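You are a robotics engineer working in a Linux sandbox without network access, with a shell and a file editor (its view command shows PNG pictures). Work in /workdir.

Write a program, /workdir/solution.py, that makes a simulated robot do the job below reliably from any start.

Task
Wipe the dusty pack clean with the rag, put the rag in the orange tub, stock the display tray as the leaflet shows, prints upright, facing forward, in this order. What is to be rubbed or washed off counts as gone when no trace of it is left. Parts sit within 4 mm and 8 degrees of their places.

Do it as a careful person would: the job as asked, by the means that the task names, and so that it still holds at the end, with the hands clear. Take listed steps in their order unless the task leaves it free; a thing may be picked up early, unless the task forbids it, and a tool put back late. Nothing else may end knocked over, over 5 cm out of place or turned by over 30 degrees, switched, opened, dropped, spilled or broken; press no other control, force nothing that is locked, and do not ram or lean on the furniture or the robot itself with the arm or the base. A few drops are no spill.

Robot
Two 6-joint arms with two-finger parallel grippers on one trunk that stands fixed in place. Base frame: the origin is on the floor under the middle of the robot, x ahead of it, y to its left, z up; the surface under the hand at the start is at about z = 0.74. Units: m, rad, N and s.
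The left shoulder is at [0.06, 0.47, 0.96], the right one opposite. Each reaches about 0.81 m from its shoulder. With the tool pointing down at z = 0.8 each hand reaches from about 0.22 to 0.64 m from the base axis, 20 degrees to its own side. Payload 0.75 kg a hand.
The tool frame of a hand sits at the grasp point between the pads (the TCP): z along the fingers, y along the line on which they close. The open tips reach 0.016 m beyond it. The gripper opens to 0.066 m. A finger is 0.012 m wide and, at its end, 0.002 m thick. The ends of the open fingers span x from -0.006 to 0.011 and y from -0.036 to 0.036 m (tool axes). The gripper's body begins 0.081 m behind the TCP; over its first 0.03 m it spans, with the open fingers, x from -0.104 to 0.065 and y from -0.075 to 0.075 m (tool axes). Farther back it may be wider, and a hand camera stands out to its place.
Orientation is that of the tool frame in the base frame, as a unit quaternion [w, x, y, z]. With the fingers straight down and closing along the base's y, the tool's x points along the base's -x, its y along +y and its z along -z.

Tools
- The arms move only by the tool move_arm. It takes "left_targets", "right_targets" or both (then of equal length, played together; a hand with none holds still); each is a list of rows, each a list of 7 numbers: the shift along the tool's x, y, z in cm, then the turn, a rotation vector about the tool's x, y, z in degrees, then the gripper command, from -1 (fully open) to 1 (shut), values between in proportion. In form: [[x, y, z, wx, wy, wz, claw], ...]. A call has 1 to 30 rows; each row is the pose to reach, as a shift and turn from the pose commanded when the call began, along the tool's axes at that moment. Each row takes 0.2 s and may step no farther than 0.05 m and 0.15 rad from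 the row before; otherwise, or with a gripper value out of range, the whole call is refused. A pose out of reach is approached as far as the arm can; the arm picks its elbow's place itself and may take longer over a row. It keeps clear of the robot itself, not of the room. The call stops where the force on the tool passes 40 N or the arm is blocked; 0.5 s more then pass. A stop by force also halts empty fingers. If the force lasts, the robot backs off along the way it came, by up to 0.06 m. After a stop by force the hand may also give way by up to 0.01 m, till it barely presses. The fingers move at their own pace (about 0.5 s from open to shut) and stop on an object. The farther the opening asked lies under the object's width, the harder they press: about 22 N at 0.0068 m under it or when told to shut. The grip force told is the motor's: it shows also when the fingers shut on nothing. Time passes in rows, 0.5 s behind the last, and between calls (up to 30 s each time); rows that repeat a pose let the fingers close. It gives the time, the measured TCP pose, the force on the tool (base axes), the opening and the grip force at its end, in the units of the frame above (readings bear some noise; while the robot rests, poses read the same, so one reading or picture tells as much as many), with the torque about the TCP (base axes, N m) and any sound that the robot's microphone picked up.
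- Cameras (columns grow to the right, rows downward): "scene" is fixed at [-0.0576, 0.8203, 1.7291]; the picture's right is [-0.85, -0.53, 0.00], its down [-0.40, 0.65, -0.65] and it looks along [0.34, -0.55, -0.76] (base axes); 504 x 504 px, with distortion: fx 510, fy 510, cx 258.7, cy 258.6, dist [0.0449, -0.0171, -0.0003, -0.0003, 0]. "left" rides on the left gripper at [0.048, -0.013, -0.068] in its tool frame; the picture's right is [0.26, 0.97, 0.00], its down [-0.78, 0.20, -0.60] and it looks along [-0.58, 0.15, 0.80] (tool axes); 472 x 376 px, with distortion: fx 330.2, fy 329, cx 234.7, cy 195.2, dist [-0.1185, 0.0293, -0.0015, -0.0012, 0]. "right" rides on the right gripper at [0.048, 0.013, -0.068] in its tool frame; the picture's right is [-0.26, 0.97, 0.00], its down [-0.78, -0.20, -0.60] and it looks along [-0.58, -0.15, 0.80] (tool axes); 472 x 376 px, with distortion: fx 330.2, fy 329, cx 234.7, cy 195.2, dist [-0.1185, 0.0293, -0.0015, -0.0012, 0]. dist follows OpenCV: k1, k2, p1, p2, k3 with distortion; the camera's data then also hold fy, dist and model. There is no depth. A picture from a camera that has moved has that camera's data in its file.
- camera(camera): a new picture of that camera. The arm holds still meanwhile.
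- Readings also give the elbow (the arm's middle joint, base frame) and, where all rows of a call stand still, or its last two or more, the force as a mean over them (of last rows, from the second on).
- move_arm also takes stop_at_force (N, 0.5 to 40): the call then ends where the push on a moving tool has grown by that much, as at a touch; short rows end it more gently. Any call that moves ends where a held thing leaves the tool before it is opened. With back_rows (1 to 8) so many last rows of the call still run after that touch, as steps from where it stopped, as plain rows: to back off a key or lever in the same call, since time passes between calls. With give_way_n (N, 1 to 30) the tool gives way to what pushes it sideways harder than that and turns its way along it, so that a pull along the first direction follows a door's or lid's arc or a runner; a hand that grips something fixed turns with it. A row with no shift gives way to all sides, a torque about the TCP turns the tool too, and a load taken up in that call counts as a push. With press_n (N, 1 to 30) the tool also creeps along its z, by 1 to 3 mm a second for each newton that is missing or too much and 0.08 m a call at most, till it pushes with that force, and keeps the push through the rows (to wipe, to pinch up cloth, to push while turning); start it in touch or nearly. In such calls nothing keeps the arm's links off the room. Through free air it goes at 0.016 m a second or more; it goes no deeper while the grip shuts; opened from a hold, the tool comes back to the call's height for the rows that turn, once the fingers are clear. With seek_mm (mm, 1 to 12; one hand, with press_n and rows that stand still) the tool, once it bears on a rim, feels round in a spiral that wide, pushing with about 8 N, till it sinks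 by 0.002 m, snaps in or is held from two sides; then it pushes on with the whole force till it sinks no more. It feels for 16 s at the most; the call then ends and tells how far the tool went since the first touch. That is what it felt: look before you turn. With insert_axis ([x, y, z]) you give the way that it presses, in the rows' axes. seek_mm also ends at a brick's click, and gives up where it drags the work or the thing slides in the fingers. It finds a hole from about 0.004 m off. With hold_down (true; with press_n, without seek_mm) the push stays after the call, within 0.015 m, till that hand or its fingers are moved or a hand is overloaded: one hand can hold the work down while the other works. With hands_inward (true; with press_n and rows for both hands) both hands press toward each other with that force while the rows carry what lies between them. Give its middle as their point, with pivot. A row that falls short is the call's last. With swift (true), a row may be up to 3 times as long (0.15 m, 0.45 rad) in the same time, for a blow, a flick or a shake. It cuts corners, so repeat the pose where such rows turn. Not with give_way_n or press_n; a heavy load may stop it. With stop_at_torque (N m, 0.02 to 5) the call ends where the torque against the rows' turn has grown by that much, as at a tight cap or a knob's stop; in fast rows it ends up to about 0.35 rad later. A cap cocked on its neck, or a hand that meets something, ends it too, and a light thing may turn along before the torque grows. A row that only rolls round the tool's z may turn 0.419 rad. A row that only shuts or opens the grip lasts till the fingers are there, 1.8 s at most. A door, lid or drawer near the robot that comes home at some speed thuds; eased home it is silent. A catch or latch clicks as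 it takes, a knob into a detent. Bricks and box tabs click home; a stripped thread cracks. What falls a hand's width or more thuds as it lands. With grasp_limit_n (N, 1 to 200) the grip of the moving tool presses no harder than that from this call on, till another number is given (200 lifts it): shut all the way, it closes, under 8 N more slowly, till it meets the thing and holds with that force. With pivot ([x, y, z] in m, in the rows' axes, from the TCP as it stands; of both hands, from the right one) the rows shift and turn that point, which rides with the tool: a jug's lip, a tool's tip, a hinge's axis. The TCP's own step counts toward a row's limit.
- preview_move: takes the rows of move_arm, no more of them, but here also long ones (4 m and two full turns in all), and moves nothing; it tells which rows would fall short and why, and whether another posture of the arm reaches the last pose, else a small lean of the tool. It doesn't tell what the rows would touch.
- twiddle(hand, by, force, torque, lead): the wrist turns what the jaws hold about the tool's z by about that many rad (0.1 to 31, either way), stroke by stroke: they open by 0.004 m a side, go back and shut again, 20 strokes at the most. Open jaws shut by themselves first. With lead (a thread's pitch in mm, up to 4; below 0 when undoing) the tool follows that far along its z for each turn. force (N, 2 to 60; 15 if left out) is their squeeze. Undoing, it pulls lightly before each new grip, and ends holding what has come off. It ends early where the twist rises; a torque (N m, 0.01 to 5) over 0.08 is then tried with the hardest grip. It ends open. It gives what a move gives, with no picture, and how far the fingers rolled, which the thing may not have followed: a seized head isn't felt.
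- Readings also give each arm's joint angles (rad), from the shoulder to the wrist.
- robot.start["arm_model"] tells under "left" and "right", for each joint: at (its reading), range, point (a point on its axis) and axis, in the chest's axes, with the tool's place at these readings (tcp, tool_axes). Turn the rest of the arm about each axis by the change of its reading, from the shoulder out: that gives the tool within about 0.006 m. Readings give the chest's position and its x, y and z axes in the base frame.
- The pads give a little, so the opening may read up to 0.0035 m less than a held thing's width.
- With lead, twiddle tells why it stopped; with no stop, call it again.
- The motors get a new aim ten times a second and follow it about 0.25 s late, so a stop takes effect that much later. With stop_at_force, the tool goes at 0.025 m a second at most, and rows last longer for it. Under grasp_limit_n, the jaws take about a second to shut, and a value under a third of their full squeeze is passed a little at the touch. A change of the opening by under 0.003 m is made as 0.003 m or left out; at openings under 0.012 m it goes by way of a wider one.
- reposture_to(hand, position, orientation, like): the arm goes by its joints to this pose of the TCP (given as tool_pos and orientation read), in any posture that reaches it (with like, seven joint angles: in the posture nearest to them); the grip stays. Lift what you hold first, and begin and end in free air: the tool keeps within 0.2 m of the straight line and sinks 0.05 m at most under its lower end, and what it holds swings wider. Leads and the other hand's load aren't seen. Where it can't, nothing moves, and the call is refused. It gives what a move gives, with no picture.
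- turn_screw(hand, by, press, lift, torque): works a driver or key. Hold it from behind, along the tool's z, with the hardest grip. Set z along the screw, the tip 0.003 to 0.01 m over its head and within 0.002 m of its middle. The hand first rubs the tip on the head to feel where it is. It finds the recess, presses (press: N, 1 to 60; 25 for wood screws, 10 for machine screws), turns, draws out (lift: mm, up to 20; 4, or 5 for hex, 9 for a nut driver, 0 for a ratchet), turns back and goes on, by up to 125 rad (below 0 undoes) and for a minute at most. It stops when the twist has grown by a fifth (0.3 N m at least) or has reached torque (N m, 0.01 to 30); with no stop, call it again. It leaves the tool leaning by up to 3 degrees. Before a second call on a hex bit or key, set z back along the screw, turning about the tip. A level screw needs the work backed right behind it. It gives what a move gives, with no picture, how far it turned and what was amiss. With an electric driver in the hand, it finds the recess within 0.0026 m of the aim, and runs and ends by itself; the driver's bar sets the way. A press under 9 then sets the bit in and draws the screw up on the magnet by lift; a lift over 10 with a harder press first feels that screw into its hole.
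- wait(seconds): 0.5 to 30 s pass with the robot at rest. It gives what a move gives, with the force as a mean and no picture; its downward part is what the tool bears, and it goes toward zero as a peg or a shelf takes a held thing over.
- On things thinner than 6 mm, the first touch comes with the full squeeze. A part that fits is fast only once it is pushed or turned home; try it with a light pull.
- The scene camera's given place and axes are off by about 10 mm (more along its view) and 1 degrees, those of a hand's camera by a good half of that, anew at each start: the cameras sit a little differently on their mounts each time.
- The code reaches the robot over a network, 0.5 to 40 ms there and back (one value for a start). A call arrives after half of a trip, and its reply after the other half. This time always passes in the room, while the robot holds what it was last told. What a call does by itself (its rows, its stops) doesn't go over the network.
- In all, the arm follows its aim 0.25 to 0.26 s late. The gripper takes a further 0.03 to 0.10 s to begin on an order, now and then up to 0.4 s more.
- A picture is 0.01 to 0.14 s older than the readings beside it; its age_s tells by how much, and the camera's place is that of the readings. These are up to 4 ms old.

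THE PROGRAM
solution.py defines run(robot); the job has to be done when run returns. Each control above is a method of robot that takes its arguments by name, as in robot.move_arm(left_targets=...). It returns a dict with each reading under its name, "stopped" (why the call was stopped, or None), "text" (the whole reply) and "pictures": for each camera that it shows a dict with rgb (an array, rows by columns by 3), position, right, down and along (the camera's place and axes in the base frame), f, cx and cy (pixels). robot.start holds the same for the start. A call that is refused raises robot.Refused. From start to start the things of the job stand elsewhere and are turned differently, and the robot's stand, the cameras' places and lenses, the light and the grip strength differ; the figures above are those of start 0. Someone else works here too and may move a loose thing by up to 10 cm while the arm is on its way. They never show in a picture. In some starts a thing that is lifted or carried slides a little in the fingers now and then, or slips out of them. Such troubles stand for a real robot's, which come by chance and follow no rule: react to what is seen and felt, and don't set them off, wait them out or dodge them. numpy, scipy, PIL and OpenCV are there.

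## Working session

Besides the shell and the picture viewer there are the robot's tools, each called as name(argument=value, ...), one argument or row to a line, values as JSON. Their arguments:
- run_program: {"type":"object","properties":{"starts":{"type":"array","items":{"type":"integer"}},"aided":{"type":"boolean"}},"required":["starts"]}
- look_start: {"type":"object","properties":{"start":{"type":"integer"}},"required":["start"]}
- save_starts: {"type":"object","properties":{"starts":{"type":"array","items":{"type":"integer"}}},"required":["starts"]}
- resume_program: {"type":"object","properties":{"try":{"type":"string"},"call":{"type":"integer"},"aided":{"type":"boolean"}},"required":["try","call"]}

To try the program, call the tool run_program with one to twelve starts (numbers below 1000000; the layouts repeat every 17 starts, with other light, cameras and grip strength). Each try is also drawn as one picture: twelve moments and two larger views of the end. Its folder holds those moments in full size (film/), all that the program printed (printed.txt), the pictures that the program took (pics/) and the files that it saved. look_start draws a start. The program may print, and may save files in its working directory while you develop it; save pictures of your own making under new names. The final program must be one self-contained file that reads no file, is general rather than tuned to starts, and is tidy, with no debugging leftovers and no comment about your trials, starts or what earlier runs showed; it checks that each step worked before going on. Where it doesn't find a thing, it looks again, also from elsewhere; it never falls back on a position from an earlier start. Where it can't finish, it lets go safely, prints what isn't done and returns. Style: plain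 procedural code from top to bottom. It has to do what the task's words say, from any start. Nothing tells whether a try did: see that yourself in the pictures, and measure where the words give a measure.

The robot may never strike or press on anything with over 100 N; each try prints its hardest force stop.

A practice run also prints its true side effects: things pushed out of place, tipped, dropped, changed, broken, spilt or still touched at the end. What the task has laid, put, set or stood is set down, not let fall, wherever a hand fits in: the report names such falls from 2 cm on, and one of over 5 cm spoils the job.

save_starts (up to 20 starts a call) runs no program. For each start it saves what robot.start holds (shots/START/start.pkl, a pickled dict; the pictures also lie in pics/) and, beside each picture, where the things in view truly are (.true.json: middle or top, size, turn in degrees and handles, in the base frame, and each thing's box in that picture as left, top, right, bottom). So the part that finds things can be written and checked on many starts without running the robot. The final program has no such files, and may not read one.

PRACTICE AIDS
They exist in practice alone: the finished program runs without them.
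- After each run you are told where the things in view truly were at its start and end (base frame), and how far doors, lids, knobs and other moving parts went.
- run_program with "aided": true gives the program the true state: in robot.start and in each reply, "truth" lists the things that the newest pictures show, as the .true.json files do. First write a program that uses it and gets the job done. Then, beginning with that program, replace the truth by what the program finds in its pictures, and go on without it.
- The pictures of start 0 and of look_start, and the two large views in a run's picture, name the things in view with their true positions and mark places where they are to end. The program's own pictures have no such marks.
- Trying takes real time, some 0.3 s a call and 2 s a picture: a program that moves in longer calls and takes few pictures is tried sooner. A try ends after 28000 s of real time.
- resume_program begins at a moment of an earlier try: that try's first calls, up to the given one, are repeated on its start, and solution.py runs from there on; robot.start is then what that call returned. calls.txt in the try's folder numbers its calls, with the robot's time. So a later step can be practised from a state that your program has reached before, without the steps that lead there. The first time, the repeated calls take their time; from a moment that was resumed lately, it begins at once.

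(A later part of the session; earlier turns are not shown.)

```bash
cd /workdir && cat src/s3*.py
```

```text
# ---------------------------------------------------------------- what is known of arms and things

def enter(name, parent, M, spread, form=None):
    """Put a frame at M in its parent, with that spread in its 3 shifts and 3 turns."""
    if name not in S.things:
        size = len(S.x)
        S.things[name] = SimpleNamespace(at=slice(size, size + 6), form=form, arm=None)
        S.x, S.P = np.pad(S.x, (0, 6)), np.pad(S.P, (0, 6))
    thing = S.things[name]
    thing.parent, thing.pose, thing.known = parent, M, True
    S.x[thing.at] = S.P[thing.at, :] = S.P[:, thing.at] = 0
    loosen(name, spread)


def loosen(name, spread):
    at = S.things[name].at
    S.P[at, at] += np.diag(np.square(spread))


def spread_of(shifts, degrees):
    return np.r_[np.broadcast_to(shifts, 3), np.broadcast_to(degrees, 3) * DEG]


def flat(distance, degrees):
    return spread_of((distance, distance, 0), (0, 0, degrees))


def frame(name):
    """Pose of a frame, and how it twists in the room with each state of the filter."""
    if name is None:
        return np.eye(4), np.zeros((6, len(S.x)))
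    thing = S.things[name]
    M, J = frame(thing.parent)
    if thing.arm:
        flex = S.things[thing.arm + " flex"].at
        tool, points, axes = chain(thing.arm, S.q[thing.arm] + joint_errors(thing.arm, S.load[thing.arm]))
        axes = axes @ M[:3, :3].T
        J[:, thing.at] = np.vstack([np.cross(apply(M, points), axes).T, axes.T])
        J[:, flex] = J[:, thing.at] * S.load[thing.arm]
        return M @ tool, J
    M = M @ thing.pose @ nudge(S.x[thing.at])
    J[:, thing.at] = adjoint(M)
    return M, J


def where(name, within=None):
    return frame(name)[0] if within is None else inv(frame(within)[0]) @ frame(name)[0]


def joint_errors(hand, load):
    return S.x[S.things[hand + " joints"].at] + S.x[S.things[hand + " flex"].at] * load


def doubt(name, within):
    """Spread of a thing's pose against another frame, in the thing's own axes."""
    M, J = frame(name)
    J = adjoint(inv(M)) @ (J - frame(within)[1])
    return np.sqrt(np.maximum(np.diag(J @ S.P @ J.T), 0))


def hand_to(name, parent, spread):
    """From now on the thing rides with another frame."""
    (M, J), (N, K), thing = frame(name), frame(parent), S.things[name]
    F = np.eye(len(S.x))
    F[thing.at] = adjoint(inv(M)) @ (J - K)
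    S.P = F @ S.P @ F.T
    thing.parent, thing.pose, S.x[thing.at] = parent, inv(N) @ M, 0
    loosen(name, spread)


def rides_with(name, root):
    return name is not None and (name == root or rides_with(S.things[name].parent, root))


def family(root):
    return [name for name, thing in S.things.items() if thing.form and thing.known and rides_with(name, root)]


def note_arm(hand, tool):
    """Take in where the motors say the tool is; part of its error fades as the arm moves."""
    q = solve(hand, tool, S.q[hand])
    if q is not None:
        at, keep = S.things[hand].at, np.exp(-abs(q - S.q[hand]).sum() / 1.0)
        S.x[at] *= keep
        S.P[at, :] *= keep
        S.P[:, at] *= keep
        loosen(hand, spread_of(0.0004, 0.1) * np.sqrt(1 - keep ** 2))
        S.q[hand], S.load[hand] = q, gravity_torques(hand, q)


def note_reply(reply):
    S.reply = reply
    for hand in SIDE:
        note_arm(hand, read_tool(reply, hand))
        S.opening[hand] = reply[hand + "_opening"]
        for side in (-1, 1):
            S.things[f"{hand} finger {side}"].pose = shift(y=side * S.opening[hand] / 2)


def read_tool(reply, hand):
    return pose(reply[hand + "_tool_pos"], from_quaternion(reply[hand + "_orientation"]))


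def read_camera(picture):
    u, _, v = np.linalg.svd(np.array([picture["right"], picture["down"], picture["along"]]).T)
    return pose(picture["position"], u @ v)


def begin(robot):
    start = robot.start
    S.robot, S.things, S.x, S.P = robot, {}, np.zeros(0), np.zeros((0, 0))
    S.cast = dict.fromkeys(("scene", *SIDE), (0, 0))
    S.q, S.load, S.opening, S.wide, S.mount, S.floor = {}, {}, {}, {}, {}, TABLE
    S.rag_held, S.dust = False, None
    S.goal, S.aim, S.heading, S.trim, S.grip, S.adrift = {}, {}, {}, {}, dict.fromkeys(SIDE, 0.066), set()
    enter("stand", None, np.eye(4), np.zeros(6), stand_shape())
    enter("scene camera", None, read_camera(start["pictures"]["scene"]), spread_of((0.01, 0.01, 0.02), 1))
    for hand in SIDE:
        S.q[hand] = np.delete(start[hand + "_joint angles"], 2)
        S.mount[hand] = inv(read_tool(start, hand)) @ read_camera(start["pictures"][hand])
        enter(hand + " base", None, np.eye(4), spread_of(0.005, 0.25))
        enter(hand + " flex", None, np.eye(4), np.array([0, 1.5, 1.5, 5, 5, 0]) / 1000)
        enter(hand + " joints", hand + " base", np.eye(4), np.array([1, 1, 1, 3, 3, 3]) * DEG)
        S.things[hand + " joints"].arm = hand
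        enter(hand, hand + " joints", np.eye(4), spread_of(0.0004, 0.1))
        enter(hand + " camera", hand, S.mount[hand], spread_of((0.004, 0.004, 0.008), 0.5))
        for side in (-1, 1):
            enter(f"{hand} finger {side}", hand, np.eye(4), np.zeros(6), shape("black", *finger_parts(side), step=2))
    note_reply(start)


# ---------------------------------------------------------------- pictures

BLOOM = 0.35  # pixels by which all edges of a thing may seem to lie too far out or in


def view_of(camera, picture):
    """A picture with its lens and, for each colour, how much every pixel has of it."""
    rgb = picture["rgb"].astype(np.float32)
    soft = cv2.GaussianBlur(rgb, (0, 0), 0.7)
    logs = np.log(soft + 6)
    blue, green = logs[..., 2] - logs[..., 0], logs[..., 1] - (logs[..., 0] + logs[..., 2]) / 2
    bright = soft.max(2)
    wood = (abs(blue + 0.52) < 0.2) & (abs(green - 0.075) < 0.06) & (bright > 110)
    if wood.mean() > 0.05:
        S.cast[camera] = np.median(blue[wood]) + 0.5, np.median(green[wood]) - 0.075
    blue, green = blue - S.cast[camera][0], green - S.cast[camera][1]
    colours = {
        "black": ramp(bright, 95, 45),
        "grey": ramp(blue, -0.15, 0.0) * ramp(blue, 0.6, 0.45) * ramp(abs(green - 0.04), 0.14, 0.1) * ramp(bright, 70, 100),
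        "white": ramp(abs(blue + 0.07), 0.2, 0.13) * ramp(abs(green), 0.14, 0.08) * ramp(bright, 90, 120),
        "blue": ramp(blue - np.interp(bright, (30, 50, 95, 135), (0.5, 0, 0, 0.6)), -0.22, 0.08) * ramp(green, -0.15, -0.05),
        "cool": ramp(blue, -0.36, -0.14) * ramp(bright, 35, 55),
        "purple": ramp(green, -0.1, -0.3) * ramp(blue, -0.45, -0.2),
        "red": np.maximum(ramp(green, -0.12, -0.3), ramp(green, 0.18, 0.27)) * ramp(blue, -0.4, -0.7),
        "orange": ramp(blue, -0.62, -0.8) * ramp(green, -0.25, -0.15) * ramp(green, 0.1, 0.05),
        "green": ramp(green, 0.09, 0.16) * ramp(abs(blue + 0.05), 0.35, 0.25) * ramp(bright, 60, 90),
        "label": ramp(blue, 0.2, 0.0) * ramp(green, -0.16, -0.06) * ramp(bright, 35, 55),
    }
    colours["red"] = cv2.morphologyEx(colours["red"], cv2.MORPH_CLOSE, np.ones((7, 7), np.uint8))
    colours["print"] = np.maximum(ramp(blue, 0.28, 0.55) * ramp(green, -0.1, 0.05), colours["purple"])
    robot = ramp(bright, 95, 75) * ramp(abs(blue), 0.35, 0.25) * ramp(abs(green), 0.16, 0.1)
    return SimpleNamespace(camera=camera + " camera", picture=picture, rgb=rgb, colours=colours, robot=robot,
                           covered=cv2.erode(cv2.blur(robot, (3, 3)), np.ones((5, 5))),
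                           light=cv2.GaussianBlur((rgb / 255) ** 2.2, (0, 0), 0.7), size=np.array(rgb.shape[1::-1]))


def snap(camera):
    picture = S.robot.camera(camera=camera)["pictures"][camera]
    if camera in SIDE:
        note_arm(camera, read_camera(picture) @ inv(S.mount[camera]))
    return view_of(camera, picture)


def pixels(view, X):
    """Where points, given in the camera's frame, show; far outside if they do not."""
    p = view.picture
    x, y = np.moveaxis(X[..., :2] / np.maximum(X[..., 2:], 0.005), -1, 0)
    x, y = np.clip(x, -1.5, 1.5), np.clip(y, -1.5, 1.5)
    r = np.minimum(x * x + y * y, 1.5)
    k1, k2, p1, p2, k3 = p.get("dist", np.zeros(5))
    gain = 1 + r * (k1 + r * (k2 + r * k3))
    return np.stack([p["f"] * (x * gain + 2 * p1 * x * y + p2 * (r + 2 * x * x)) + p["cx"],
                     p.get("fy", p["f"]) * (y * gain + p1 * (r + 2 * y * y) + 2 * p2 * x * y) + p["cy"]], -1)


def in_picture(view, uv, margin=0):
    return ((uv >= margin) & (uv <= view.size - 1 - margin)).all(-1)


def sample(image, uv):
    return cv2.remap(image, uv.astype(np.float32), None, cv2.INTER_LINEAR, borderMode=cv2.BORDER_REPLICATE)


def first_hits(planes, eye, rays):
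    """For each ray, at what multiple of it the first of the convex parts is met."""
    gap = -(planes[..., :3] @ eye + planes[..., 3])
    rate = (rays @ planes[..., :3].reshape(-1, 3).T).reshape(len(rays), *gap.shape) + 1e-12
    t = gap / rate
    enters, leaves = np.where(rate < 0, t, -np.inf).max(2), np.where(rate > 0, t, np.inf).min(2)
    return np.where((enters < leaves) & (leaves > 0), enters, np.inf).min(1)


def hidden(view, X, skip=()):
    """Which points of the room the known things hide from the camera."""
    eye = where(view.camera)[:3, 3]
    rays, covered = X - eye, np.zeros(len(X), bool)
    for name in family_of_all():
        if name not in skip:
            M, form = where(name), S.things[name].form
            near = norm(np.cross(unit(rays), apply(M, form.middle) - eye), axis=1) < form.radius
            if near.any():
                reach = first_hits(form.hiding, apply(inv(M), eye), rays[near] @ M[:3, :3])
                covered[near] |= reach < 1 - 0.001 / norm(rays[near], axis=1)
    return covered


def family_of_all():
    return [name for name, thing in S.things.items() if thing.form and thing.known]


def outline(view, name):
    """The samples of a thing's outline that should show, with their outward directions."""
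    form, M, C = S.things[name].form, where(name), where(view.camera)
    eye = apply(inv(M), C[:3, 3])
    rays = form.points - eye
    keep = ((form.face1 * rays).sum(1) < 0) != ((form.face2 * rays).sum(1) < 0)
    uv = pixels(view, apply(inv(C) @ M, form.points))
    keep &= in_picture(view, uv, 3)
    if form.colour != "black":
        keep &= sample(view.covered, uv[None])[0] < 0.8
    if form.front_only:
        keep &= unit(rays)[:, 1] > 0.3
    index = np.nonzero(keep)[0]
    rays, far = rays[index], norm(rays[index], axis=1)
    out = unit(np.cross(form.along[index], rays))
    out *= np.sign((out * (form.face1 + form.face2)[index]).sum(1))[:, None]
    keep = first_hits(form.planes, eye, rays) > 1 - 0.0004 / far
    for angle in (0.002, 0.008):
        keep &= np.isinf(first_hits(form.planes[:len(form.outlined)], eye, rays + out * far[:, None] * angle))
    index, out, far = index[keep], out[keep], far[keep, None]
    keep = np.ones(len(index), bool)
    for angle in (-0.008, 0.008):
        keep &= ~hidden(view, apply(M, form.points[index] + out * far * angle), [name])
    return form.points[index[keep]], form.along[index[keep]], out[keep]


def find_edges(view, name, samples, span):
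    """Look along each sample's normal for the rim of the thing's colour.

    Gives the normals, how far out the rim lies in pixels, and how clear it is."""
    points, along, out = samples
    to_camera = where(name, view.camera)
    uv, ahead, beside = pixels(view, apply(to_camera, [points, points + along * 1e-4, points + out * 1e-4]))
    normal = unit((ahead - uv)[:, ::-1] * (1, -1))
    normal *= np.sign((normal * (beside - uv)).sum(1))[:, None]
    steps = np.arange(-span - 3, span + 3.1, 0.5)
    line = uv[:, None] + steps[:, None] * normal[:, None]
    has, light = sample(view.colours[S.things[name].form.colour], line), sample(view.light, line)
    slope = norm(light[:, 7:-5] - light[:, 5:-7], axis=2) + 1e-6
    drop = np.clip(np.maximum(has[:, :-12], has[:, 3:-9]) - np.minimum(has[:, 12:], has[:, 9:-3]), 0, 1)
    if span <= 3:
        contrast = slope / (norm(light[:, 6:-6], axis=2) + 0.03)
        drop = np.maximum(drop, 0.5 * has[:, 2:-10] * ramp(contrast, 0.05, 0.12))
    drop *= in_picture(view, line[:, 6:-6], 2)
    steps, row = steps[6:-6], np.arange(len(uv))[:, None]
    best = (drop ** 2 * np.sqrt(slope / slope.max(1, keepdims=True)) * np.exp(-0.5 * (steps / span) ** 2)).argmax(1)
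    clear, best = drop[row[:, 0], best], best.astype(float)
    for _ in range(2):
        around = np.clip(best.round().astype(int)[:, None] + np.arange(-3, 4), 0, len(steps) - 1)
        weight = (slope[row, around] / slope[row, around].max(1, keepdims=True)) ** 3
        best = (weight * around).sum(1) / weight.sum(1)
    return normal, steps[0] + best / 2, np.where(clear > 0.3, clear, 0)


def adjust(view, names, spans):
    """Correct the filter so that the outlines of these things lie on the picture's edges.

    Gives how surprising the correction was, as a squared number of spreads."""
    before, size = S.x.copy(), len(S.x)
    for k, span in enumerate(spans):
        if k == 0 or (span != spans[k - 1] and spans[k - 1] > 4):
            samples = {name: outline(view, name) for name in names}
        C, K = frame(view.camera)
        H, pull = np.zeros((size, size)), np.zeros(size)
        for name in names:
            if len(samples[name][0]):
                M, J = frame(name)
                normal, offset, clear = find_edges(view, name, samples[name], span)
                X = apply(inv(C) @ M, samples[name][0])
                slope = np.c_[normal, -(normal * X[:, :2]).sum(1) / X[:, 2]] * view.picture["f"] / X[:, 2:]
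                slope = slope @ (inv(M) @ C)[:3, :3].T
                rows = np.c_[slope, np.cross(samples[name][0], slope), np.ones(len(X))]
                noise = max(0.7, span / 4)
                weight = clear / noise ** 2 / (1 + (offset / noise) ** 2)
                h, g = rows.T @ (rows * weight[:, None]), rows.T @ (weight * offset)
                floor = inv(np.eye(7) + h @ np.diag(np.r_[spread_of(0.0001, 0.05), BLOOM] ** 2))[:6]
                J = adjoint(inv(M)) @ (J - K)
                H += J.T @ floor @ h[:, :6] @ J
                pull += J.T @ floor @ g
        gain = inv(np.eye(size) + H @ S.P)
        force = gain @ (pull + H @ (S.x - before))
        S.x = before + S.P @ force
    S.P = S.P @ gain
    S.P = (S.P + S.P.T) / 2
    return force @ (S.x - before)


def agreement(view, names):
    """How many outline samples of these things should show, and the share that does."""
    fits = [np.zeros(0)]
    for name in names:
        samples = outline(view, name)
        if len(samples[0]):
            _, offset, clear = find_edges(view, name, samples, 3)
            slack = S.things[name].form.slack * view.picture["f"] / norm(where(name, view.camera)[:3, 3])
            fits.append((clear > 0) & (abs(offset) < 1.2 + slack))
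    fits = np.concatenate(fits)
    return len(fits), fits.sum() / max(len(fits), 1)


def remember():
    return S.x.copy(), S.P.copy(), {name: dict(vars(thing)) for name, thing in S.things.items()}


def restore(memory):
    S.x, S.P = memory[0].copy(), memory[1].copy()
    for name, fields in memory[2].items():
        vars(S.things[name]).update(fields)


def spans_for(view, members):
    """Search widths in pixels, from what is in doubt down to the finest."""
    widest = 0
    for name in members:
        spread, form = doubt(name, view.camera), S.things[name].form
        far = max(norm(apply(where(name, view.camera), form.middle)), 0.08)
        lever = norm(form.middle) + form.radius / 2
        widest = max(widest, 2.5 * (spread[:3].max() + lever * spread[3:].max()) * view.picture["f"] / far)
    return [span for span in (40, 40, 28, 20, 14, 10, 10, 7, 5, 5) if span < widest + 3] + [3, 3, 3]


def lock_on(view, name, members, least, spans=None):
    """Fit the members' outlines, and keep the result only if the picture bears it out."""
    memory = remember()
    surprise = adjust(view, members, spans or spans_for(view, members))
    count, share = agreement(view, members)
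    if count >= least and share >= 0.64 and surprise < 30 + 3 * len(members):
        return count * share
    restore(memory)
    return 0


def grid(*axes):
    return np.stack(np.meshgrid(*axes), -1).reshape(-1, len(axes))


def steps_to(reach, step):
    return np.arange(-round(reach / step), round(reach / step) + 1) * step


def best_matches(view, root, names, turns, shifts, width):
    """Turns and shifts in the root's frame, ranked by how well the things' colours then end at their outlines."""
    to_camera, sides, found = where(root, view.camera), [], []
    for name in names:
        points, _, out = outline(view, name)
        sides += [(view.colours[S.things[name].form.colour], sign, apply(where(name, root), points - sign * width * out))
                  for sign in (-1, 1) if len(points)]
    for R in turns if sides else ():
        score = sum(sign * sample(colour, pixels(view, apply(to_camera, apply(R, X) + shifts[:, None]))).sum(1)
                    for colour, sign, X in sides)
        found.append((score.max(), pose(shifts[score.argmax()]) @ R))
    return [D for _, D in sorted(found, key=lambda entry: -entry[0])]


def search(view, name, members, reach, yaws, cell):
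    """The best places and yaws of a standing thing, by the colours of its members' silhouettes."""
    root, C = where(name), where(view.camera)
    eye, steps, found = C[:3, 3], np.round(np.broadcast_to(reach, 2) / cell).astype(int), []
    upright = on_table(*root[:2, 3], 0)
    layers = []
    for member in members:
        form, inside = S.things[member].form, where(member, name)
        corners = [apply(inside, part) for part in form.sought]
        height = TABLE + np.vstack(corners)[:, 2].mean()
        half = int((1.15 * norm(np.vstack(corners)[:, :2], axis=1).max() + 0.04) / cell)
        gx, gy = np.meshgrid(*(np.arange(-n - half, n + half + 1) * cell for n in steps), indexing="ij")
        X = np.stack([gx + root[0, 3], gy + root[1, 3], np.full(gx.shape, height)], -1)
        uv = pixels(view, apply(inv(C), X))
        has = sample(view.colours[form.colour], uv) * in_picture(view, uv)
        lacks = (1 - has) * (1 - sample(view.robot, uv)) * in_picture(view, uv)
        layers.append((corners, height, half, has.astype(np.float32), (has - form.strict * lacks).astype(np.float32)))
    for yaw in yaws:
        score = 0
        for corners, height, half, has, evidence in layers:
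            mask = np.zeros((2 * half + 1, 2 * half + 1), np.uint8)
            for part in corners:
                rays = apply(upright @ rz(yaw), part) - eye
                spots = (eye + rays * (height - eye[2]) / np.minimum(rays[:, 2:], -0.02) - root[:3, 3]) / cell + half
                cv2.fillConvexPoly(mask, cv2.convexHull((spots[:, 1::-1] * 16).astype(np.int32)), 1, shift=4)
            ring = cv2.dilate(mask, np.ones((7, 7), np.uint8)) - cv2.dilate(mask, np.ones((3, 3), np.uint8))
            score += (cv2.matchTemplate(evidence, mask.astype(np.float32), cv2.TM_CCORR)
                      - form.apart * cv2.matchTemplate(has, ring.astype(np.float32), cv2.TM_CCORR)) / max(mask.sum(), 1)
        spot = np.unravel_index(score.argmax(), score.shape)
        found.append((score.max() / len(layers), *(root[:2, 3] + (np.array(spot) - steps) * cell), yaw))
    return sorted(found, reverse=True)


def fingers(hand):
    return [f"{hand} finger {side}" for side in (-1, 1)]
```

```bash
cd /workdir && cat src/s4*.py
```

```text
# ---------------------------------------------------------------- room for the arms

def skin(x0, x1, y0, y1, z0, z1, gap=14):
    """Points on a box given in mm."""
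    axes = [np.linspace(a, b, int(np.ceil((b - a) / gap)) + 1) for a, b in ((x0, x1), (y0, y1), (z0, z1))]
    grid = np.stack(np.meshgrid(*axes), -1).reshape(-1, 3)
    return grid[((grid == (x0, y0, z0)) | (grid == (x1, y1, z1))).any(1)] / 1000


BODY = {hand: np.vstack([skin(-20, 20, -75, 75, -112, -81), skin(-106, -50, -23, 23, -150, -108),
                         skin(30, 64, -13 * side - 12, -13 * side + 12, -88, -64),
                         skin(-32, 32, -28, 28, -215, -81, 20)]) for hand, side in SIDE.items()}
FINGER = np.array([(x, y, z) for z in (16, 8, 0, -10, -22, -36, -50, -66, -80) for t in [min(16 - z, 80) / 46]
                   for x in (-1.5 - 16 * t, 3.5 - 3 * t, 8.6 + 9.3 * t) for y in (4.3 * t, 1.6 + 20 * t)]) / 1000


def true_tool(hand, q):
    M = chain(hand, q + joint_errors(hand, gravity_torques(hand, q)))[0]
    return where(hand + " base") @ M @ nudge(S.x[S.things[hand].at])


def angles_for(hand, M, near=None):
    """Motor angles that truly bring the tool to M, or None."""
    q = solve(hand, inv(where(hand + " base")) @ M @ inv(nudge(S.x[S.things[hand].at])), near)
    if q is not None:
        q = q - joint_errors(hand, gravity_torques(hand, q))
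        if (q > LOWEST + 0.04).all() and (q < HIGHEST - 0.02).all() and 0.42 < q[2] < 2.85 and q[4] > 0.12:
            return q
    return None


def hand_points(hand, opening, load=True):
    """Points, in the tool's frame, on the hand and on what it holds."""
    points = [BODY[hand]] + [(FINGER + (0, opening / 2, 0)) * (1, side, 1) for side in (-1, 1)]
    for name in family(hand) if load else []:
        if name not in fingers(hand):
            points.append(apply(where(name, hand), S.things[name].form.skin))
    return np.vstack(points)


def obstacles(hand, skip=(), arms=True):
    """What stands in this hand's way: the things it does not hold, and the other arm."""
    things = [(inv(where(name)), S.things[name].form) for name in family_of_all()
              if name not in (*skip, *fingers(OTHER[hand])) and not rides_with(name, hand)]
    return things, arm_points(OTHER[hand], S.q[OTHER[hand]], S.opening[OTHER[hand]]) if arms else None


def arm_points(hand, q, opening):
    """Points on a hand, and points along the middle of its arm's links."""
    joints = chain(hand, q)[1]
    return (apply(true_tool(hand, q), hand_points(hand, opening, False)),
            np.vstack([np.linspace(joints[0], joints[2], 9), np.linspace(joints[2], joints[4], 11)]))


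def clearance(hand, q, points, around, close=0.0):
    """The least distance of the hand and forearm from the table and the obstacles.

    The ends of the fingers may come closer than the rest by that much."""
    things, other = around
    joints = chain(hand, q)[1]
    X = np.vstack([apply(true_tool(hand, q), points), np.linspace(joints[2], joints[4], 11)])
    thick = np.r_[-close * (points[:, 2] > -0.04), np.full(11, 0.04)]
    least = min((X[:, 2] - thick).min() - S.floor, cdist(X[:-11], np.linspace(joints[0], joints[2], 7)).min() - 0.05)
    for into, form in things:
        local = apply(into, X)
        near = norm(local - form.middle, axis=1) - thick < form.radius + min(least, 0.04)
        if near.any():
            gaps = (form.solid[..., :3] @ local[near].T + form.solid[..., 3:]).max(1).min(0)
            least = min(least, (gaps - thick[near]).min())
    if other:
        least = min(least, (cdist(X, other[1]).min(1) - thick).min() - 0.04)
        if norm(X.mean(0) - other[0].mean(0)) < 0.5:
            least = min(least, (cdist(X, other[0]).min(1) - thick).min() - 0.003)
    return least


# ---------------------------------------------------------------- moving

SAG = np.array([0, 2.7, 3, 14, 11, 0]) / 1000
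FRICTION = np.array([5, 3, 2.5, 2.3, 1.8, 5]) / 1000
LOADED_FRICTION = np.array([0, 1.2, 1.3, 0, 0, 0]) / 1000


def aim_for(hand, q):
    """The angles to command so that the soft joints come to rest at q."""
    load = gravity_torques(hand, q)
    return q - SAG * load + S.heading[hand] * (FRICTION + LOADED_FRICTION * abs(load)) + S.trim[hand]


def take_control(hand):
    """Command the pose the hand is in, so that the command is known."""
    S.goal[hand], S.heading[hand], S.trim[hand] = S.q[hand].copy(), np.zeros(6), np.zeros(6)
    aim = aim_for(hand, S.q[hand])
    S.aim[hand] = chain(hand, aim)[0]
    try:
        note_reply(S.robot.reposture_to(hand=hand, position=S.aim[hand][:3, 3].tolist(),
                                        orientation=to_quaternion(S.aim[hand]), like=np.insert(aim, 2, 0).tolist()))
        S.adrift.discard(hand)
    except S.robot.Refused:
        S.adrift.add(hand)


def send(hand, aims, grips=None, **options):
    """Play tool poses as rows, cut to the size and number that a call takes."""
    rows, last = [], S.aim[hand]
    for aim, opening in zip(aims, grips or [S.grip[hand]] * len(aims)):
        d = nudge_of(inv(last) @ aim)
        count = int(max(norm(d[:3]) / 0.048, norm(d[3:]) / 0.14)) + 1
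        rows += [(last @ nudge(d * (k + 1) / count), opening) for k in range(count)]
        last = aim
    while rows:
        targets = []
        while rows and len(targets) < 30:
            d = nudge_of(inv(S.aim[hand]) @ rows[0][0])
            if norm(d[3:]) > 2.8:
                break
            last, S.grip[hand] = rows.pop(0)
            targets.append([*(d[:3] * 100).tolist(), *(d[3:] / DEG).tolist(), 1 - S.grip[hand] / 0.033])
        reply = S.robot.move_arm(**{hand + "_targets": targets}, **options)
        S.aim[hand] = last
        note_reply(reply)
        if reply["stopped"] or "out of reach" in reply["text"]:
            take_control(hand)
            if "left the tool" in reply["text"]:
                raise Dropped(hand)
            raise Trouble(f"the {hand} arm stopped: {reply['stopped'] or 'out of reach'}")
    if hand in S.adrift:
        take_control(hand)


def follow(hand, path, opening=None):
    """Run through motor angles, one set a row."""
    aims = []
    for q in path:
        step = q - S.goal[hand]
        S.heading[hand] = np.clip(S.heading[hand] + step / 0.0015, -1, 1)
        S.trim[hand] *= np.exp(-abs(step).sum() / 0.3)
        S.goal[hand] = q
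        aims.append(chain(hand, aim_for(hand, q))[0])
    send(hand, aims, None if opening is None else [opening] * len(aims))


def set_grip(hand, opening):
    send(hand, [S.aim[hand]] * 2, [opening] * 2)


def pinch(hand, force):
    """Shut the fingers with at most that force; gives the opening they stop at."""
    S.wide[hand] = S.grip[hand]
    send(hand, [S.aim[hand]] * 2, [0] * 2, grasp_limit_n=force)
    return S.opening[hand]


def line(hand, goal, speed, start=None):
    """Motor angles along a straight line of the tool, or None where it leaves the reach."""
    q = S.goal[hand] if start is None else start
    A = true_tool(hand, q)
    d = nudge_of(inv(A) @ goal)
    count = int(max(norm(d[:3]), 0.25 * norm(d[3:])) / (0.2 * speed)) + 1
    path = [q]
    for k in range(count):
        q = angles_for(hand, A @ nudge(d * (k + 1) / count), q)
        if q is None or abs(q - path[-1]).max() > 0.5:
            return None
        path.append(q)
    return path[1:]


def glide(hand, goals, speed=0.06, opening=None):
    """Move the tool in straight lines through true poses."""
    path = [S.goal[hand]]
    for goal in goals:
        part = line(hand, goal, speed, path[-1])
        if part is None:
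            raise Trouble(f"the {hand} arm cannot reach that far")
        path += part
    follow(hand, path[1:], opening)


def settle(hand, goal, point=(0, 0, 0), within=0.0012, tries=4):
    """Correct the joints until a point that rides with the tool is where the goal puts it."""
    for k in range(tries + 1):
        miss = norm(apply(where(hand), point) - apply(goal, point))
        q = angles_for(hand, goal, S.goal[hand])
        if miss < within or k == tries or q is None:
            return miss
        error = q - S.q[hand]
        reverse = (error * S.heading[hand] < 0) & (abs(error) > 0.002)
        S.heading[hand] = np.where(reverse, np.sign(error), S.heading[hand])
        S.trim[hand] += np.clip(np.where(reverse, 0.3, 0.7) * (S.goal[hand] - S.q[hand]), -0.015, 0.015)
        S.goal[hand] = q
        send(hand, [chain(hand, aim_for(hand, q))[0]])


def swing(corners):
    """Motor angles along straight lines in joint space, gentle at the ends of each."""
    path = []
    for a, b in zip(corners, corners[1:]):
        count = int(max(abs(b - a)[:3].max() / 0.055, abs(b - a)[3:].sum() / 0.12)) + 1
        path += [a + (b - a) * (k + 1) / count for k in range(count)]
    return path


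def route(hand, q, opening=None, margin=0.02):
    """A clear way to these motor angles, over the things if need be; None if there is none."""
    start = S.goal[hand]
    points = hand_points(hand, max(S.opening[hand], opening or 0))
    around = obstacles(hand)
    ends = [clearance(hand, end, points, around) - 0.002 for end in (start, q)]
    up, fold = np.array([0, -1, 0, 0, 1, 0]), np.array([0, -1, 0.8, 0, 0.2, 0])
    for rise in [up * 0, up * 0.1, up * 0.2, fold * 0.3, up * 0.35, fold * 0.3 + up * 0.2, up * 0.5, fold * 0.6 + up * 0.3]:
        lifted = [np.clip(end + rise, LOWEST + 0.1, HIGHEST - 0.05) for end in (start, q)]
        path = swing([start, *lifted, q] if rise.any() else [start, q])
        for k, step in enumerate(path):
            need = min(margin, ends[0] + 0.04 * abs(step - start).max(), ends[1] + 0.04 * abs(step - q).max())
            if clearance(hand, step, points, around) < need:
                break
        else:
            return path
    return None


def travel(hand, M, opening=None):
    q = angles_for(hand, M)
    for margin in (0.02, 0.012, 0.005) if q is not None else ():
        path = route(hand, q, opening, margin)
        if path:
            return follow(hand, path, opening)
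    raise Trouble(f"no clear way for the {hand} arm")


def resting(hand):
    return shift(0.33, 0.47 * SIDE[hand], 1.06) @ DOWN


def park(hand):
    travel(hand, resting(hand))


def withdraw(hand):
    """Open an empty hand and take it out from among the things."""
    if S.grip[hand] == 0:
        set_grip(hand, S.wide[hand])
    if clearance(hand, S.goal[hand], hand_points(hand, S.opening[hand]), obstacles(hand)) < 0.02:
        follow(hand, line(hand, where(hand) @ shift(z=-0.05), 0.06) or line(hand, shift(z=0.04) @ where(hand), 0.06) or [])
    park(hand)


def slant(azimuth, dip):
    """The direction with that bearing, that many degrees below the level."""
    return np.array([np.cos(azimuth) * np.cos(dip * DEG), np.sin(azimuth) * np.cos(dip * DEG), -np.sin(dip * DEG)])


def strain(q):
    """How awkward a posture is."""
    return (4 * max(0.9 - q[2], 0) + 2 * max(0.5 - q[4], 0) + 2 * max(q[4] - 1.9, 0)
            + max(abs(q[3]) - 1.0, 0) + 2 * max(abs(q[5]) - 2.4, 0))


def aim_camera(hand, target, distance, direction, opening=0.066):
    """Bring the hand's camera to see the target along that direction, clear of the fingers."""
    C = where(hand + " camera", hand)
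    sight = C[:3, :3] @ unit(np.array([0, -0.2 if opening > 0.05 else -0.33, 1]))
    axis = np.cross(sight, direction)
    level = turn(unit(axis) * np.arctan2(norm(axis), sight @ direction))
    choices = []
    for roll in np.arange(0, 360, 15) * DEG:
        R = turn(direction * roll) @ level
        q = angles_for(hand, pose(target - distance * direction - R @ C[:3, 3], R))
        if q is not None:
            choices.append((strain(q) + 0.25 * abs(q - S.goal[hand]).sum() + 2 * R[2, 2], tuple(q)))
    points, around = hand_points(hand, opening), obstacles(hand)
    for _, q in sorted(choices)[:8]:
        if clearance(hand, np.array(q), points, around) > 0.025:
            path = route(hand, np.array(q), opening)
            if path:
                follow(hand, path + path[-1:], opening if opening > 0.05 else None)
                return True
    return False
```

```bash
cd /workdir && cat src/s5*.py
```

```text
# ---------------------------------------------------------------- finding the things

ANY_YAW, FACING = np.arange(0, 360, 7.5), np.arange(-135, -44, 3)
STANDING = {  # the hand that looks, from how far, yaws to try, turns that look alike, outline samples needed
    "tray": ("right", 0.33, ANY_YAW, (0, 90, 180, 270), 100),
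    "blue rack": ("right", 0.28, ANY_YAW, (0, 180), 70),
    "purple rack": ("right", 0.28, ANY_YAW, (0, 180), 70),
    "block": ("right", 0.3, FACING, (0,), 25),
    "tub": ("left", 0.28, ANY_YAW[:12], (0,), 60),
    "carton": ("left", 0.33, np.arange(-130, -25, 1.5), (0,), 60),
}
PACKS = [f"pack {k}" for k in range(8)]
CARDS = {"sign": ("red", 90, 65, 100, 150), "purple ticket": ("cool", -100, 28, 25, 60),
         "blue ticket": ("cool", -20, 28, 25, 60)}
TABLE_MIDDLE, TABLE_HALF = (0.52, -0.11), (0.32, 0.6)
SWEEP = {"left": [(0.54, 0.2), (0.35, 0.3), (0.6, 0.42), (0.5, 0.0)],
         "right": [(0.32, -0.42), (0.45, -0.4), (0.48, -0.12), (0.58, -0.4), (0.45, -0.62), (0.33, -0.2)]}
LIKELY = 0.03


def slot(k, x=0.0):
    """How a pack rests in the k-th slot from the front of a rack, or of the carton's lane at x."""
    return shift(x, 0.036 * k - 0.0444, 0.0622) @ rx(-15.5 * DEG)


def list_things():
    """Enter every thing of the job with its shape, none of them found yet."""
    holders = [box(x - 12, x + 12, -4, 4, 12, 33) for _, x, *_ in CARDS.values()]
    forms = {"tray": tray_shape(), "tub": tub_shape(), "leaflet": leaflet_shape(),
             "blue rack": shape("blue", rack_parts()), "purple rack": shape("purple", rack_parts()),
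             "block": shape(None, [], [box(-120, 120, -30, 30, 0, 12)] + holders),
             "carton": shape(None, [], rack_parts(-50) + rack_parts(50))}
    for name, form in forms.items():
        enter(name, None, on_table(*TABLE_MIDDLE, 0), np.zeros(6), form)
    for k, name in enumerate(PACKS):
        enter(name, "carton", slot(k % 4, 0.05 if k > 3 else -0.05),
              spread_of((0.001, 0.0007, 0.0003), (1, 0.3, 0.5)), pack_shape())
    for name, (colour, x, *size) in CARDS.items():
        enter(name, "block", shift(x / 1000, 0, 0.015), spread_of(0.0006, (2, 1, 1.5)), card_shape(colour, *size))
    for name in forms:
        mark(name, False)


def mark(root, known):
    for name, thing in S.things.items():
        if rides_with(name, root):
            thing.known = known


def members(root):
    """The parts of a thing, itself among them, whose outlines can be fitted."""
    return [name for name, thing in S.things.items() if rides_with(name, root) and thing.form and thing.form.outlined]


def held(hand):
    return [name for name in family(hand) if name not in fingers(hand)] + ["rag"] * (hand == "left" and S.rag_held)


def free_hand(hand):
    return OTHER[hand] if held(hand) else hand


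def put(name, x, y, yaw, spread):
    enter(name, None, on_table(x, y, yaw), spread)
    mark(name, True)


def middle_of(name):
    return np.mean([apply(where(member), S.things[member].form.middle) for member in members(name)], 0)


def seek(view, name, reach, yaws, cell):
    """The score, place and yaw of a standing thing's best match in a view."""
    if name == "carton":
        return search(view, name, members(name), reach, yaws * DEG, 0.002)[0]
    return search(view, name, members(name)[:1], reach, yaws * DEG, cell)[0]


def guess(view, name, reach, yaws):
    """Move a lost thing to its likeliest place in this view; gives how likely that is."""
    score, x, y, yaw = seek(view, name, reach, yaws, 0.006)
    if score > LIKELY:
        put(name, x, y, yaw, flat(0.03, 10))
        mark(name, False)
    return score


def relock(view, name, reach, degrees):
    """Fit a standing thing that may have shifted and turned by so much."""
    memory, offsets = remember(), steps_to(reach, 0.002 if reach < 0.03 else 0.004)
    turns = [rz(angle) for angle in steps_to(degrees, 1.5 if reach < 0.03 else 3) * DEG]
    for D in best_matches(view, name, members(name), turns, grid(offsets, offsets, [0]), 0.002)[:2]:
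        M = where(name) @ D
        put(name, *M[:2, 3], yaw_of(M), flat(0.004, 2))
        loosen(S.things[view.camera].parent or view.camera, spread_of(0.001, 0.2))
        for pack in set(members(name)) & set(PACKS):
            loosen(pack, spread_of((0.001, 0.0004, 0.0004), (0.6, 0.3, 0.4)))
        score = lock_on(view, name, members(name), STANDING[name][4] / 2, [7, 7, 5, 5, 3, 3, 3])
        if score:
            return score
        restore(memory)
    return 0


def acquire(view, name, reach=0.15):
    """Seek a thing round its supposed place, and fit each of the poses that look alike."""
    _, _, yaws, alike, least = STANDING[name]
    if name == "tray" and len(members(name)) > 1:
        return relock(view, name, 0.12, 24)
    _, x, y, yaw = seek(view, name, reach, yaws, 0.003)
    memory, fits = remember(), []
    for turned in alike:
        put(name, x, y, yaw + turned * DEG, flat(0.04, 20))
        spans = [5, 5, 4, 4, 3, 3, 3] if name == "carton" else [14, 14, 10, 10, 7, 7, 5, 5, 3, 3, 3]
        fits.append((lock_on(view, name, members(name), least, spans), remember()))
        restore(memory)
    score, fitted = max(fits, key=lambda fit: fit[0])
    if score:
        restore(fitted)
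    return score


def look(hand, name, turned=0, dip=62, farther=1.0, target=None):
    """Aim a hand's camera at a thing, about along its bearing from the shoulder, and take a picture."""
    target = middle_of(name) if target is None else target
    bearing = np.arctan2(*(target - SHOULDER[hand])[1::-1])
    if name == "carton":
        bearing, dip = 0.7 * wrap(yaw_of(where(name)) + np.pi / 2) - 0.2, dip - 12
    distance = STANDING[name][1] * farther if name in STANDING else 0.28 * farther
    for more, steeper, scale in ((0, 0, 1), (0, -14, 1.1), (0, 15, 1), (25, -5, 1.1), (-25, -5, 1.1), (0, 27, 1.2), (0, -22, 1.4)):
        if aim_camera(hand, target, distance * scale, slant(bearing + (turned + more) * DEG, dip + steeper)):
            break
    return snap(hand)


def find(name, seen_before=True):
    """Find a standing thing afresh: where it was last seen, by the scene camera, or by sweeping the table."""
    hand, yaws = free_hand(STANDING[name][0]), STANDING[name][2]
    hints = ["last seen"] * seen_before + ["scene"] * (name not in ("block", "carton")) + SWEEP[hand]
    if where(hand)[2, 3] < TABLE + 0.2:
        park(hand)
    S.floor = TABLE + 0.15
    try:
        for hint in hints:
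            mark(name, False)
            if hint != "last seen":
                put(name, *(TABLE_MIDDLE if hint == "scene" else hint), -np.pi / 2, flat(0.1, 30))
                mark(name, False)
                view = snap("scene") if hint == "scene" else look(hand, name, 0, 66, 1.3, np.array([*hint, 0.8]))
                if guess(view, name, TABLE_HALF if hint == "scene" else 0.3, yaws) < LIKELY:
                    continue
            for turned in (0, -30, 30):
                view = look(hand, name, turned)
                if acquire(view, name):
                    return study(view, [name])
                if guess(view, name, 0.2, yaws) < LIKELY:
                    break
    finally:
        S.floor = TABLE + 0.15 * (not all(S.things[other].known for other in STANDING))
    raise Trouble(f"the {name} is nowhere to be seen")


def study(view, skip=()):
    """Fit all standing things that show; gives the names of those that fit."""
    return [name for name in STANDING if name in skip or (S.things[name].known and S.things[name].parent is None
            and lock_on(view, name, members(name), STANDING[name][4] / 2))]


def check(name, hand=None, turned=0, dip=62):
    """Look at a standing thing, and find it again if it is no longer where it was."""
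    if not members(name):
        return
    view = look(hand or free_hand(STANDING[name][0]), name, turned, dip)
    if lock_on(view, name, members(name), STANDING[name][4] / 2) or relock(view, name, 0.016, 7):
        study(view, [name])
    else:
        find(name)


def find_leaflet(view):
    mark("leaflet", guess(view, "leaflet", TABLE_HALF, FACING) > 0.4)


def mount_camera(hand, pictures):
    """Find from the fingers how a hand's camera sits; they alone are dark in all its pictures."""
    view = view_of(hand, {**pictures[-1], "rgb": np.max([picture["rgb"] for picture in pictures], 0)})
    enter(view.camera, hand, S.mount[hand], np.zeros(6))
    shifts = grid(steps_to(0.027, 0.0015), steps_to(0.018, 0.0015), steps_to(0.027, 0.003))
    D = best_matches(view, hand, fingers(hand), [np.eye(4)], shifts, 0.001)[0]
    enter(view.camera, hand, inv(D) @ S.mount[hand], spread_of((0.004, 0.004, 0.008), 0.4))
    adjust(view, fingers(hand), [14, 14, 10, 7, 5, 4, 3, 3])
    return agreement(view, fingers(hand))[1] > 0.9


def survey(start):
    """Learn how cameras and joints are off, and where everything stands."""
    list_things()
    S.floor = TABLE + 0.15
    find_leaflet(view_of("scene", start["pictures"]["scene"]))
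    for hand in SIDE:
        take_control(hand)
    for hand in SIDE:
        pictures = [start["pictures"][hand]]
        for turned in (25, -25, 50):
            travel(hand, resting(hand) @ rz(turned * DEG))
            pictures.append(snap(hand).picture)
            if mount_camera(hand, pictures):
                break
    for name in STANDING:
        if name == "carton":
            park("right")
            for turned, dip in ((0, 55), (-35, 48), (30, 48)):
                check("tray", "left", turned, dip)
        find(name, False)
        check(name, turned=30, dip=52)
    park("left")
    view = snap("scene")
    if study(view):
        find_leaflet(view)
    S.home = {name: where(name) for name in STANDING}
```

```bash
cd /workdir && cat src/s6*.py
```

```text
# ---------------------------------------------------------------- ways to take hold

TIP = np.array([0.0035, 0, 0.016])
REACH = 0.594
LANES = {"purple": -0.052, "blue": 0.052}


def grasp(point, lean=0, pitch=0, flip=0):
    """A tool pose, in a thing's frame, with the fingertips at that point and closing along its y.

    The hand leans so many degrees to the thing's right, and pitches so many to its front."""
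    return pose(point) @ rx(pitch * DEG) @ ry(lean * DEG) @ DOWN @ rz(flip * np.pi) @ pose(-TIP)


def rack_grasps():
    """Across two neighbouring fins."""
    return [(abs(lean) / 50 + abs(pitch + 4) / 25, grasp((0, y, 0.039), lean, pitch, flip))
            for y in (-0.016, 0.02) for lean in range(-50, 51, 10) for pitch in (4, -4, -14) for flip in (0, 1)]


def pack_grasps(hand):
    """By the upper corner on the hand's own side, which leaves the other corner to the other hand."""
    side = -SIDE[hand]
    return [(abs(lean - 35) / 30 + (pitch / 16) ** 2, grasp((0.016 * side, 0, 0.032), lean * side, pitch, flip))
            for lean in (25, 35, 45, 55, 62) for pitch in (0, 8, 15, 22) for flip in (0, 1)]


def card_grasps(name):
    top = CARDS[name][-1] / 1000
    aside = 0.03 * (name == "sign")
    return [(abs(lean) / 50, grasp((aside * np.sin(lean * DEG), 0, top - 0.018), lean, 0, flip))
            for lean in range(-30, 61, 10) for flip in (0, 1)]


def rim_grasps():
    """On the tray's rim, along its flaring wall and away from its sockets."""
    sides = ((0.098, (0,)), (0.112, (-0.07, 0, 0.07)), (0.098, (-0.07, 0.07)), (0.112, (-0.07, 0, 0.07)))
    places = [rz(k * np.pi / 2) @ shift(x, -reach) for k, (reach, spots) in enumerate(sides) for x in spots]
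    return [(abs(lean) / 50 + norm(place[:2, 3]) * 10, place @ grasp((0, 0, 0.034), lean, 13, flip))
            for place in places for lean in (-30, -15, 0, 15, 30, 45) for flip in (0, 1)]


def fin_grasps():
    """Across the two front fins of the carton's left lane."""
    return [(abs(lean) / 100 + abs(pitch + 4) / 25 + abs(x) * 10, grasp((x, -0.052, 0.039), lean, pitch, flip))
            for x in (-0.06, -0.075) for lean in range(-65, -30, 10) for pitch in (4, -4, -14) for flip in (0, 1)]


def burden(hand, poses):
    """The worst strain over tool poses; infinite if one is out of reach."""
    worst = 0
    for M in poses:
        q = angles_for(hand, M)
        if q is None:
            return np.inf
        worst = max(worst, strain(q))
    return worst


def room(hand, poses, opening, around):
    points = hand_points(hand, opening, False)
    return min(clearance(hand, angles_for(hand, M), points, around, 0.008) for M in poses)


def ranked(hand, grasps, places, opening, skip=()):
    """The grasps that serve at all these poses of a thing, the best first."""
    around = obstacles(hand, skip, False)
    options = [(cost + burden(hand, [M @ G for M in places]), G) for cost, G in grasps]
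    for cost, G in sorted(options, key=lambda option: option[0]):
        if cost < np.inf and room(hand, [M @ G for M in places], opening, around) > 0.008:
            yield G


def choose(hand, name, grasps, places, opening, skip=()):
    for G in ranked(hand, grasps, places, opening, [name, *skip]):
        return G
    raise Trouble(f"the {hand} hand has no way to hold the {name}")


# ---------------------------------------------------------------- taking, watching and letting go

def root_of(name):
    parent = S.things[name].parent
    return name if parent is None else root_of(parent)


def confirm(view, name):
    """Fit a standing thing; where the view shows that it has been moved, find it and break off."""
    loosen(name, flat(0.0005, 0.3))
    least = STANDING[name][4] / 2
    if lock_on(view, name, members(name), least):
        return True
    count, share = agreement(view, members(name))
    if count >= least and relock(view, name, 0.008, 3):
        return True
    if count >= least and share < 0.3:
        raise Moved(name)
    return False


def refit(view, name, pivot, least=30):
    """Fit a thing that may have slid or turned about a point, in the plane of the pads."""
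    if lock_on(view, name, [name], least):
        return True
    turns = [pose(pivot) @ rx(tilt) @ ry(angle) @ pose(-pivot) for tilt, angle in grid(steps_to(16, 8), steps_to(39, 3)) * DEG]
    slides = grid(steps_to(0.014, 0.0028), [0], steps_to(0.014, 0.0028) - 0.0056)
    memory = remember()
    for D in best_matches(view, name, [name], turns, slides, 0.0017)[:5]:
        thing = S.things[name]
        enter(name, thing.parent, where(name, thing.parent) @ D, spread_of((0.004, 0.003, 0.004), (5, 4, 5)))
        if lock_on(view, name, [name], least, [10, 10, 7, 7, 5, 5, 3, 3, 3]):
            return True
        restore(memory)
    return False


def pinch_point(name, hand):
    return apply(where(hand, name), TIP)


def unsettle(name, hand, distance, degrees):
    """A held thing may have shifted and turned about the fingertips."""
    A, at = adjoint(pose(pinch_point(name, hand))), S.things[name].at
    S.P[at, at] += A @ np.diag(spread_of(distance, degrees) ** 2) @ A.T


def face(hand, M, point, flatter=0):
    """Turn the hand's camera to a point in the frame M, from its front and the hand's own side.

    Goes from one standpoint to the next as long as it is asked to."""
    standpoints = [(35, 32, 0.25), (10, 32, 0.25), (50, 32, 0.25), (20, 42, 0.25), (35, 45, 0.27), (60, 25, 0.25),
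                   (50, 45, 0.29), (0, 42, 0.25), (-20, 40, 0.25), (-45, 35, 0.27),
                   (45, 28, 0.33), (25, 28, 0.33), (60, 28, 0.34), (45, 22, 0.42), (30, 22, 0.42)]
    for aside, dip, distance in standpoints:
        if aim_camera(hand, apply(M, point), distance, slant(yaw_of(M) + (90 - SIDE[hand] * aside) * DEG, dip - flatter)):
            yield snap(hand)


def inspect(name, hand, views):
    """Measure, from the next standpoint that serves, how a thing sits in the fingers."""
    for _, view in zip(range(4), views):
        if refit(view, name, pinch_point(name, hand)):
            return view
    raise Trouble(f"the {name} is not seen in the {hand} hand")


def close_on(hand, name, G, force, entry, camera=None):
    """Move in round a thing and grip it; look and true up at the entry pose, where the fingers pass its edge."""
    glide(hand, [where(name) @ entry])
    if camera:
        confirm(snap(camera), root_of(name))
    settle(hand, where(name) @ entry, TIP, 0.0015, 2)
    glide(hand, [where(name) @ G], 0.04)
    settle(hand, where(name) @ G, TIP, 0.0015, 1)
    return pinch(hand, force)


def seize(name, hand, G, degrees):
    """From now on the thing rides with the fingers, which have centred it between them."""
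    aside = (pinch_point(name, hand) - apply(G, TIP))[1]
    enter(name, hand, where(name, hand) @ shift(y=aside), np.zeros(6))
    unsettle(name, hand, (0.0015, 0.0005, 0.0015), degrees)


def tool_for(name, hand, M):
    """The tool pose that brings the held thing to M."""
    return M @ where(hand, name)


def bring(name, hand, M, point, speed=0.05, within=0.0008, tries=3):
    """Move a held thing straight to M, and true up one of its points."""
    glide(hand, [tool_for(name, hand, M)], speed)
    return settle(hand, tool_for(name, hand, M), apply(where(name, hand), point), within, tries)


def let_go(name, hand, parent, opening, rise):
    set_grip(hand, opening)
    hand_to(name, parent, spread_of(0.001, 1.5))
    glide(hand, [where(name) @ shift(z=rise) @ where(hand, name)])


# ---------------------------------------------------------------- sliding the tray and the carton within reach

SLIDING = {"tray": ("right", rim_grasps, 0.03), "carton": ("left", fin_grasps, 0.064)}


def gap_round(name, M, around):
    """The least distance of a thing at M from the obstacles."""
    X, least = apply(M, S.things[name].form.skin[::3]), np.inf
    for into, form in around:
        local = apply(into, X)
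        local = local[norm(local - form.middle, axis=1) < form.radius + 0.03]
        if len(local):
            least = min(least, (form.solid[..., :3] @ local.T + form.solid[..., 3:]).max(1).min())
    return least


def way_to(name, goal):
    return [between(where(name), goal, share) for share in np.linspace(0, 1, 7)]


def slide(name, goal):
    """Drag a standing thing over the table, then see where it is."""
    hand, grasps, opening = SLIDING[name]
    here, back, around = where(name), shift(z=-0.07), obstacles(hand, arms=False)
    grasps = [(cost, G) for cost, G in grasps() if burden(hand, [here @ G, here @ G @ back, goal @ G @ back]) < np.inf
              and room(hand, [here @ G, here @ G @ back], opening, around) > 0.008]
    G = choose(hand, name, grasps, way_to(name, goal), opening, family(name))
    travel(hand, here @ G @ back, opening)
    confirm(snap(hand), name)
    width = close_on(hand, name, G, 24, G @ shift(z=-0.032), hand)
    note("slide", name, width, show(G), show(inv(here) @ goal))
    if width > 0.002:
        glide(hand, [M @ G for M in way_to(name, goal)[1:]], 0.03)
    M = where(hand) @ inv(G)
    put(name, *M[:2, 3], yaw_of(M), flat(0.006, 4))
    set_grip(hand, opening)
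    glide(hand, [where(hand) @ back])
    park(hand)
    check(name, hand)
    note("slid", show(inv(goal) @ where(name)))


def stretch(hand, M, tools):
    """How far from the shoulder the wrist is at the farthest of these tool poses on a thing at M."""
    return norm(apply(M, np.array(tools)[:, :3] @ (0, 0, -HAND, 1)) - SHOULDER[hand], axis=1).max()


def bring_within_reach(name, tools):
    """Slide and turn a thing as little as will do for the hand to reach these tool poses on it."""
    hand = SLIDING[name][0]
    if stretch(hand, where(name), tools) < REACH:
        return
    check(name, hand)
    here, around, options = where(name), obstacles(hand, family(name), False)[0], []
    for dx, dy, angle in np.mgrid[-0.07:0.031:0.01, -0.07:0.071:0.01, -51:52:3].reshape(3, -1).T:
        M = shift(dx, dy) @ here @ rz(angle * DEG)
        options.append((max(stretch(hand, M, tools) - REACH + 0.016, 0) * 100 + (np.hypot(dx, dy) / 0.08) ** 2 + (angle / 50) ** 2, M))
    for _, M in sorted(options, key=lambda option: option[0]):
        if all(gap_round(name, step, around) > 0.012 for step in way_to(name, M)[:1:-1]):
            slide(name, M)
            if stretch(hand, where(name), tools) > max(REACH, stretch(hand, M, tools) + 0.01):
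                raise Trouble(f"the {name} has not followed")
            return
    raise Trouble(f"there is no room to move the {name}")


def put_back(name):
    """Slide a thing back to where it stood at first, unless it is close to that."""
    def astray():
        d = nudge_of(inv(S.home[name]) @ where(name))
        return norm(d[:3]) > 0.03 or norm(d[3:]) > 20 * DEG

    if astray():
        slide(name, S.home[name])
        if astray():
            raise Trouble(f"the {name} is not back in its place")
```

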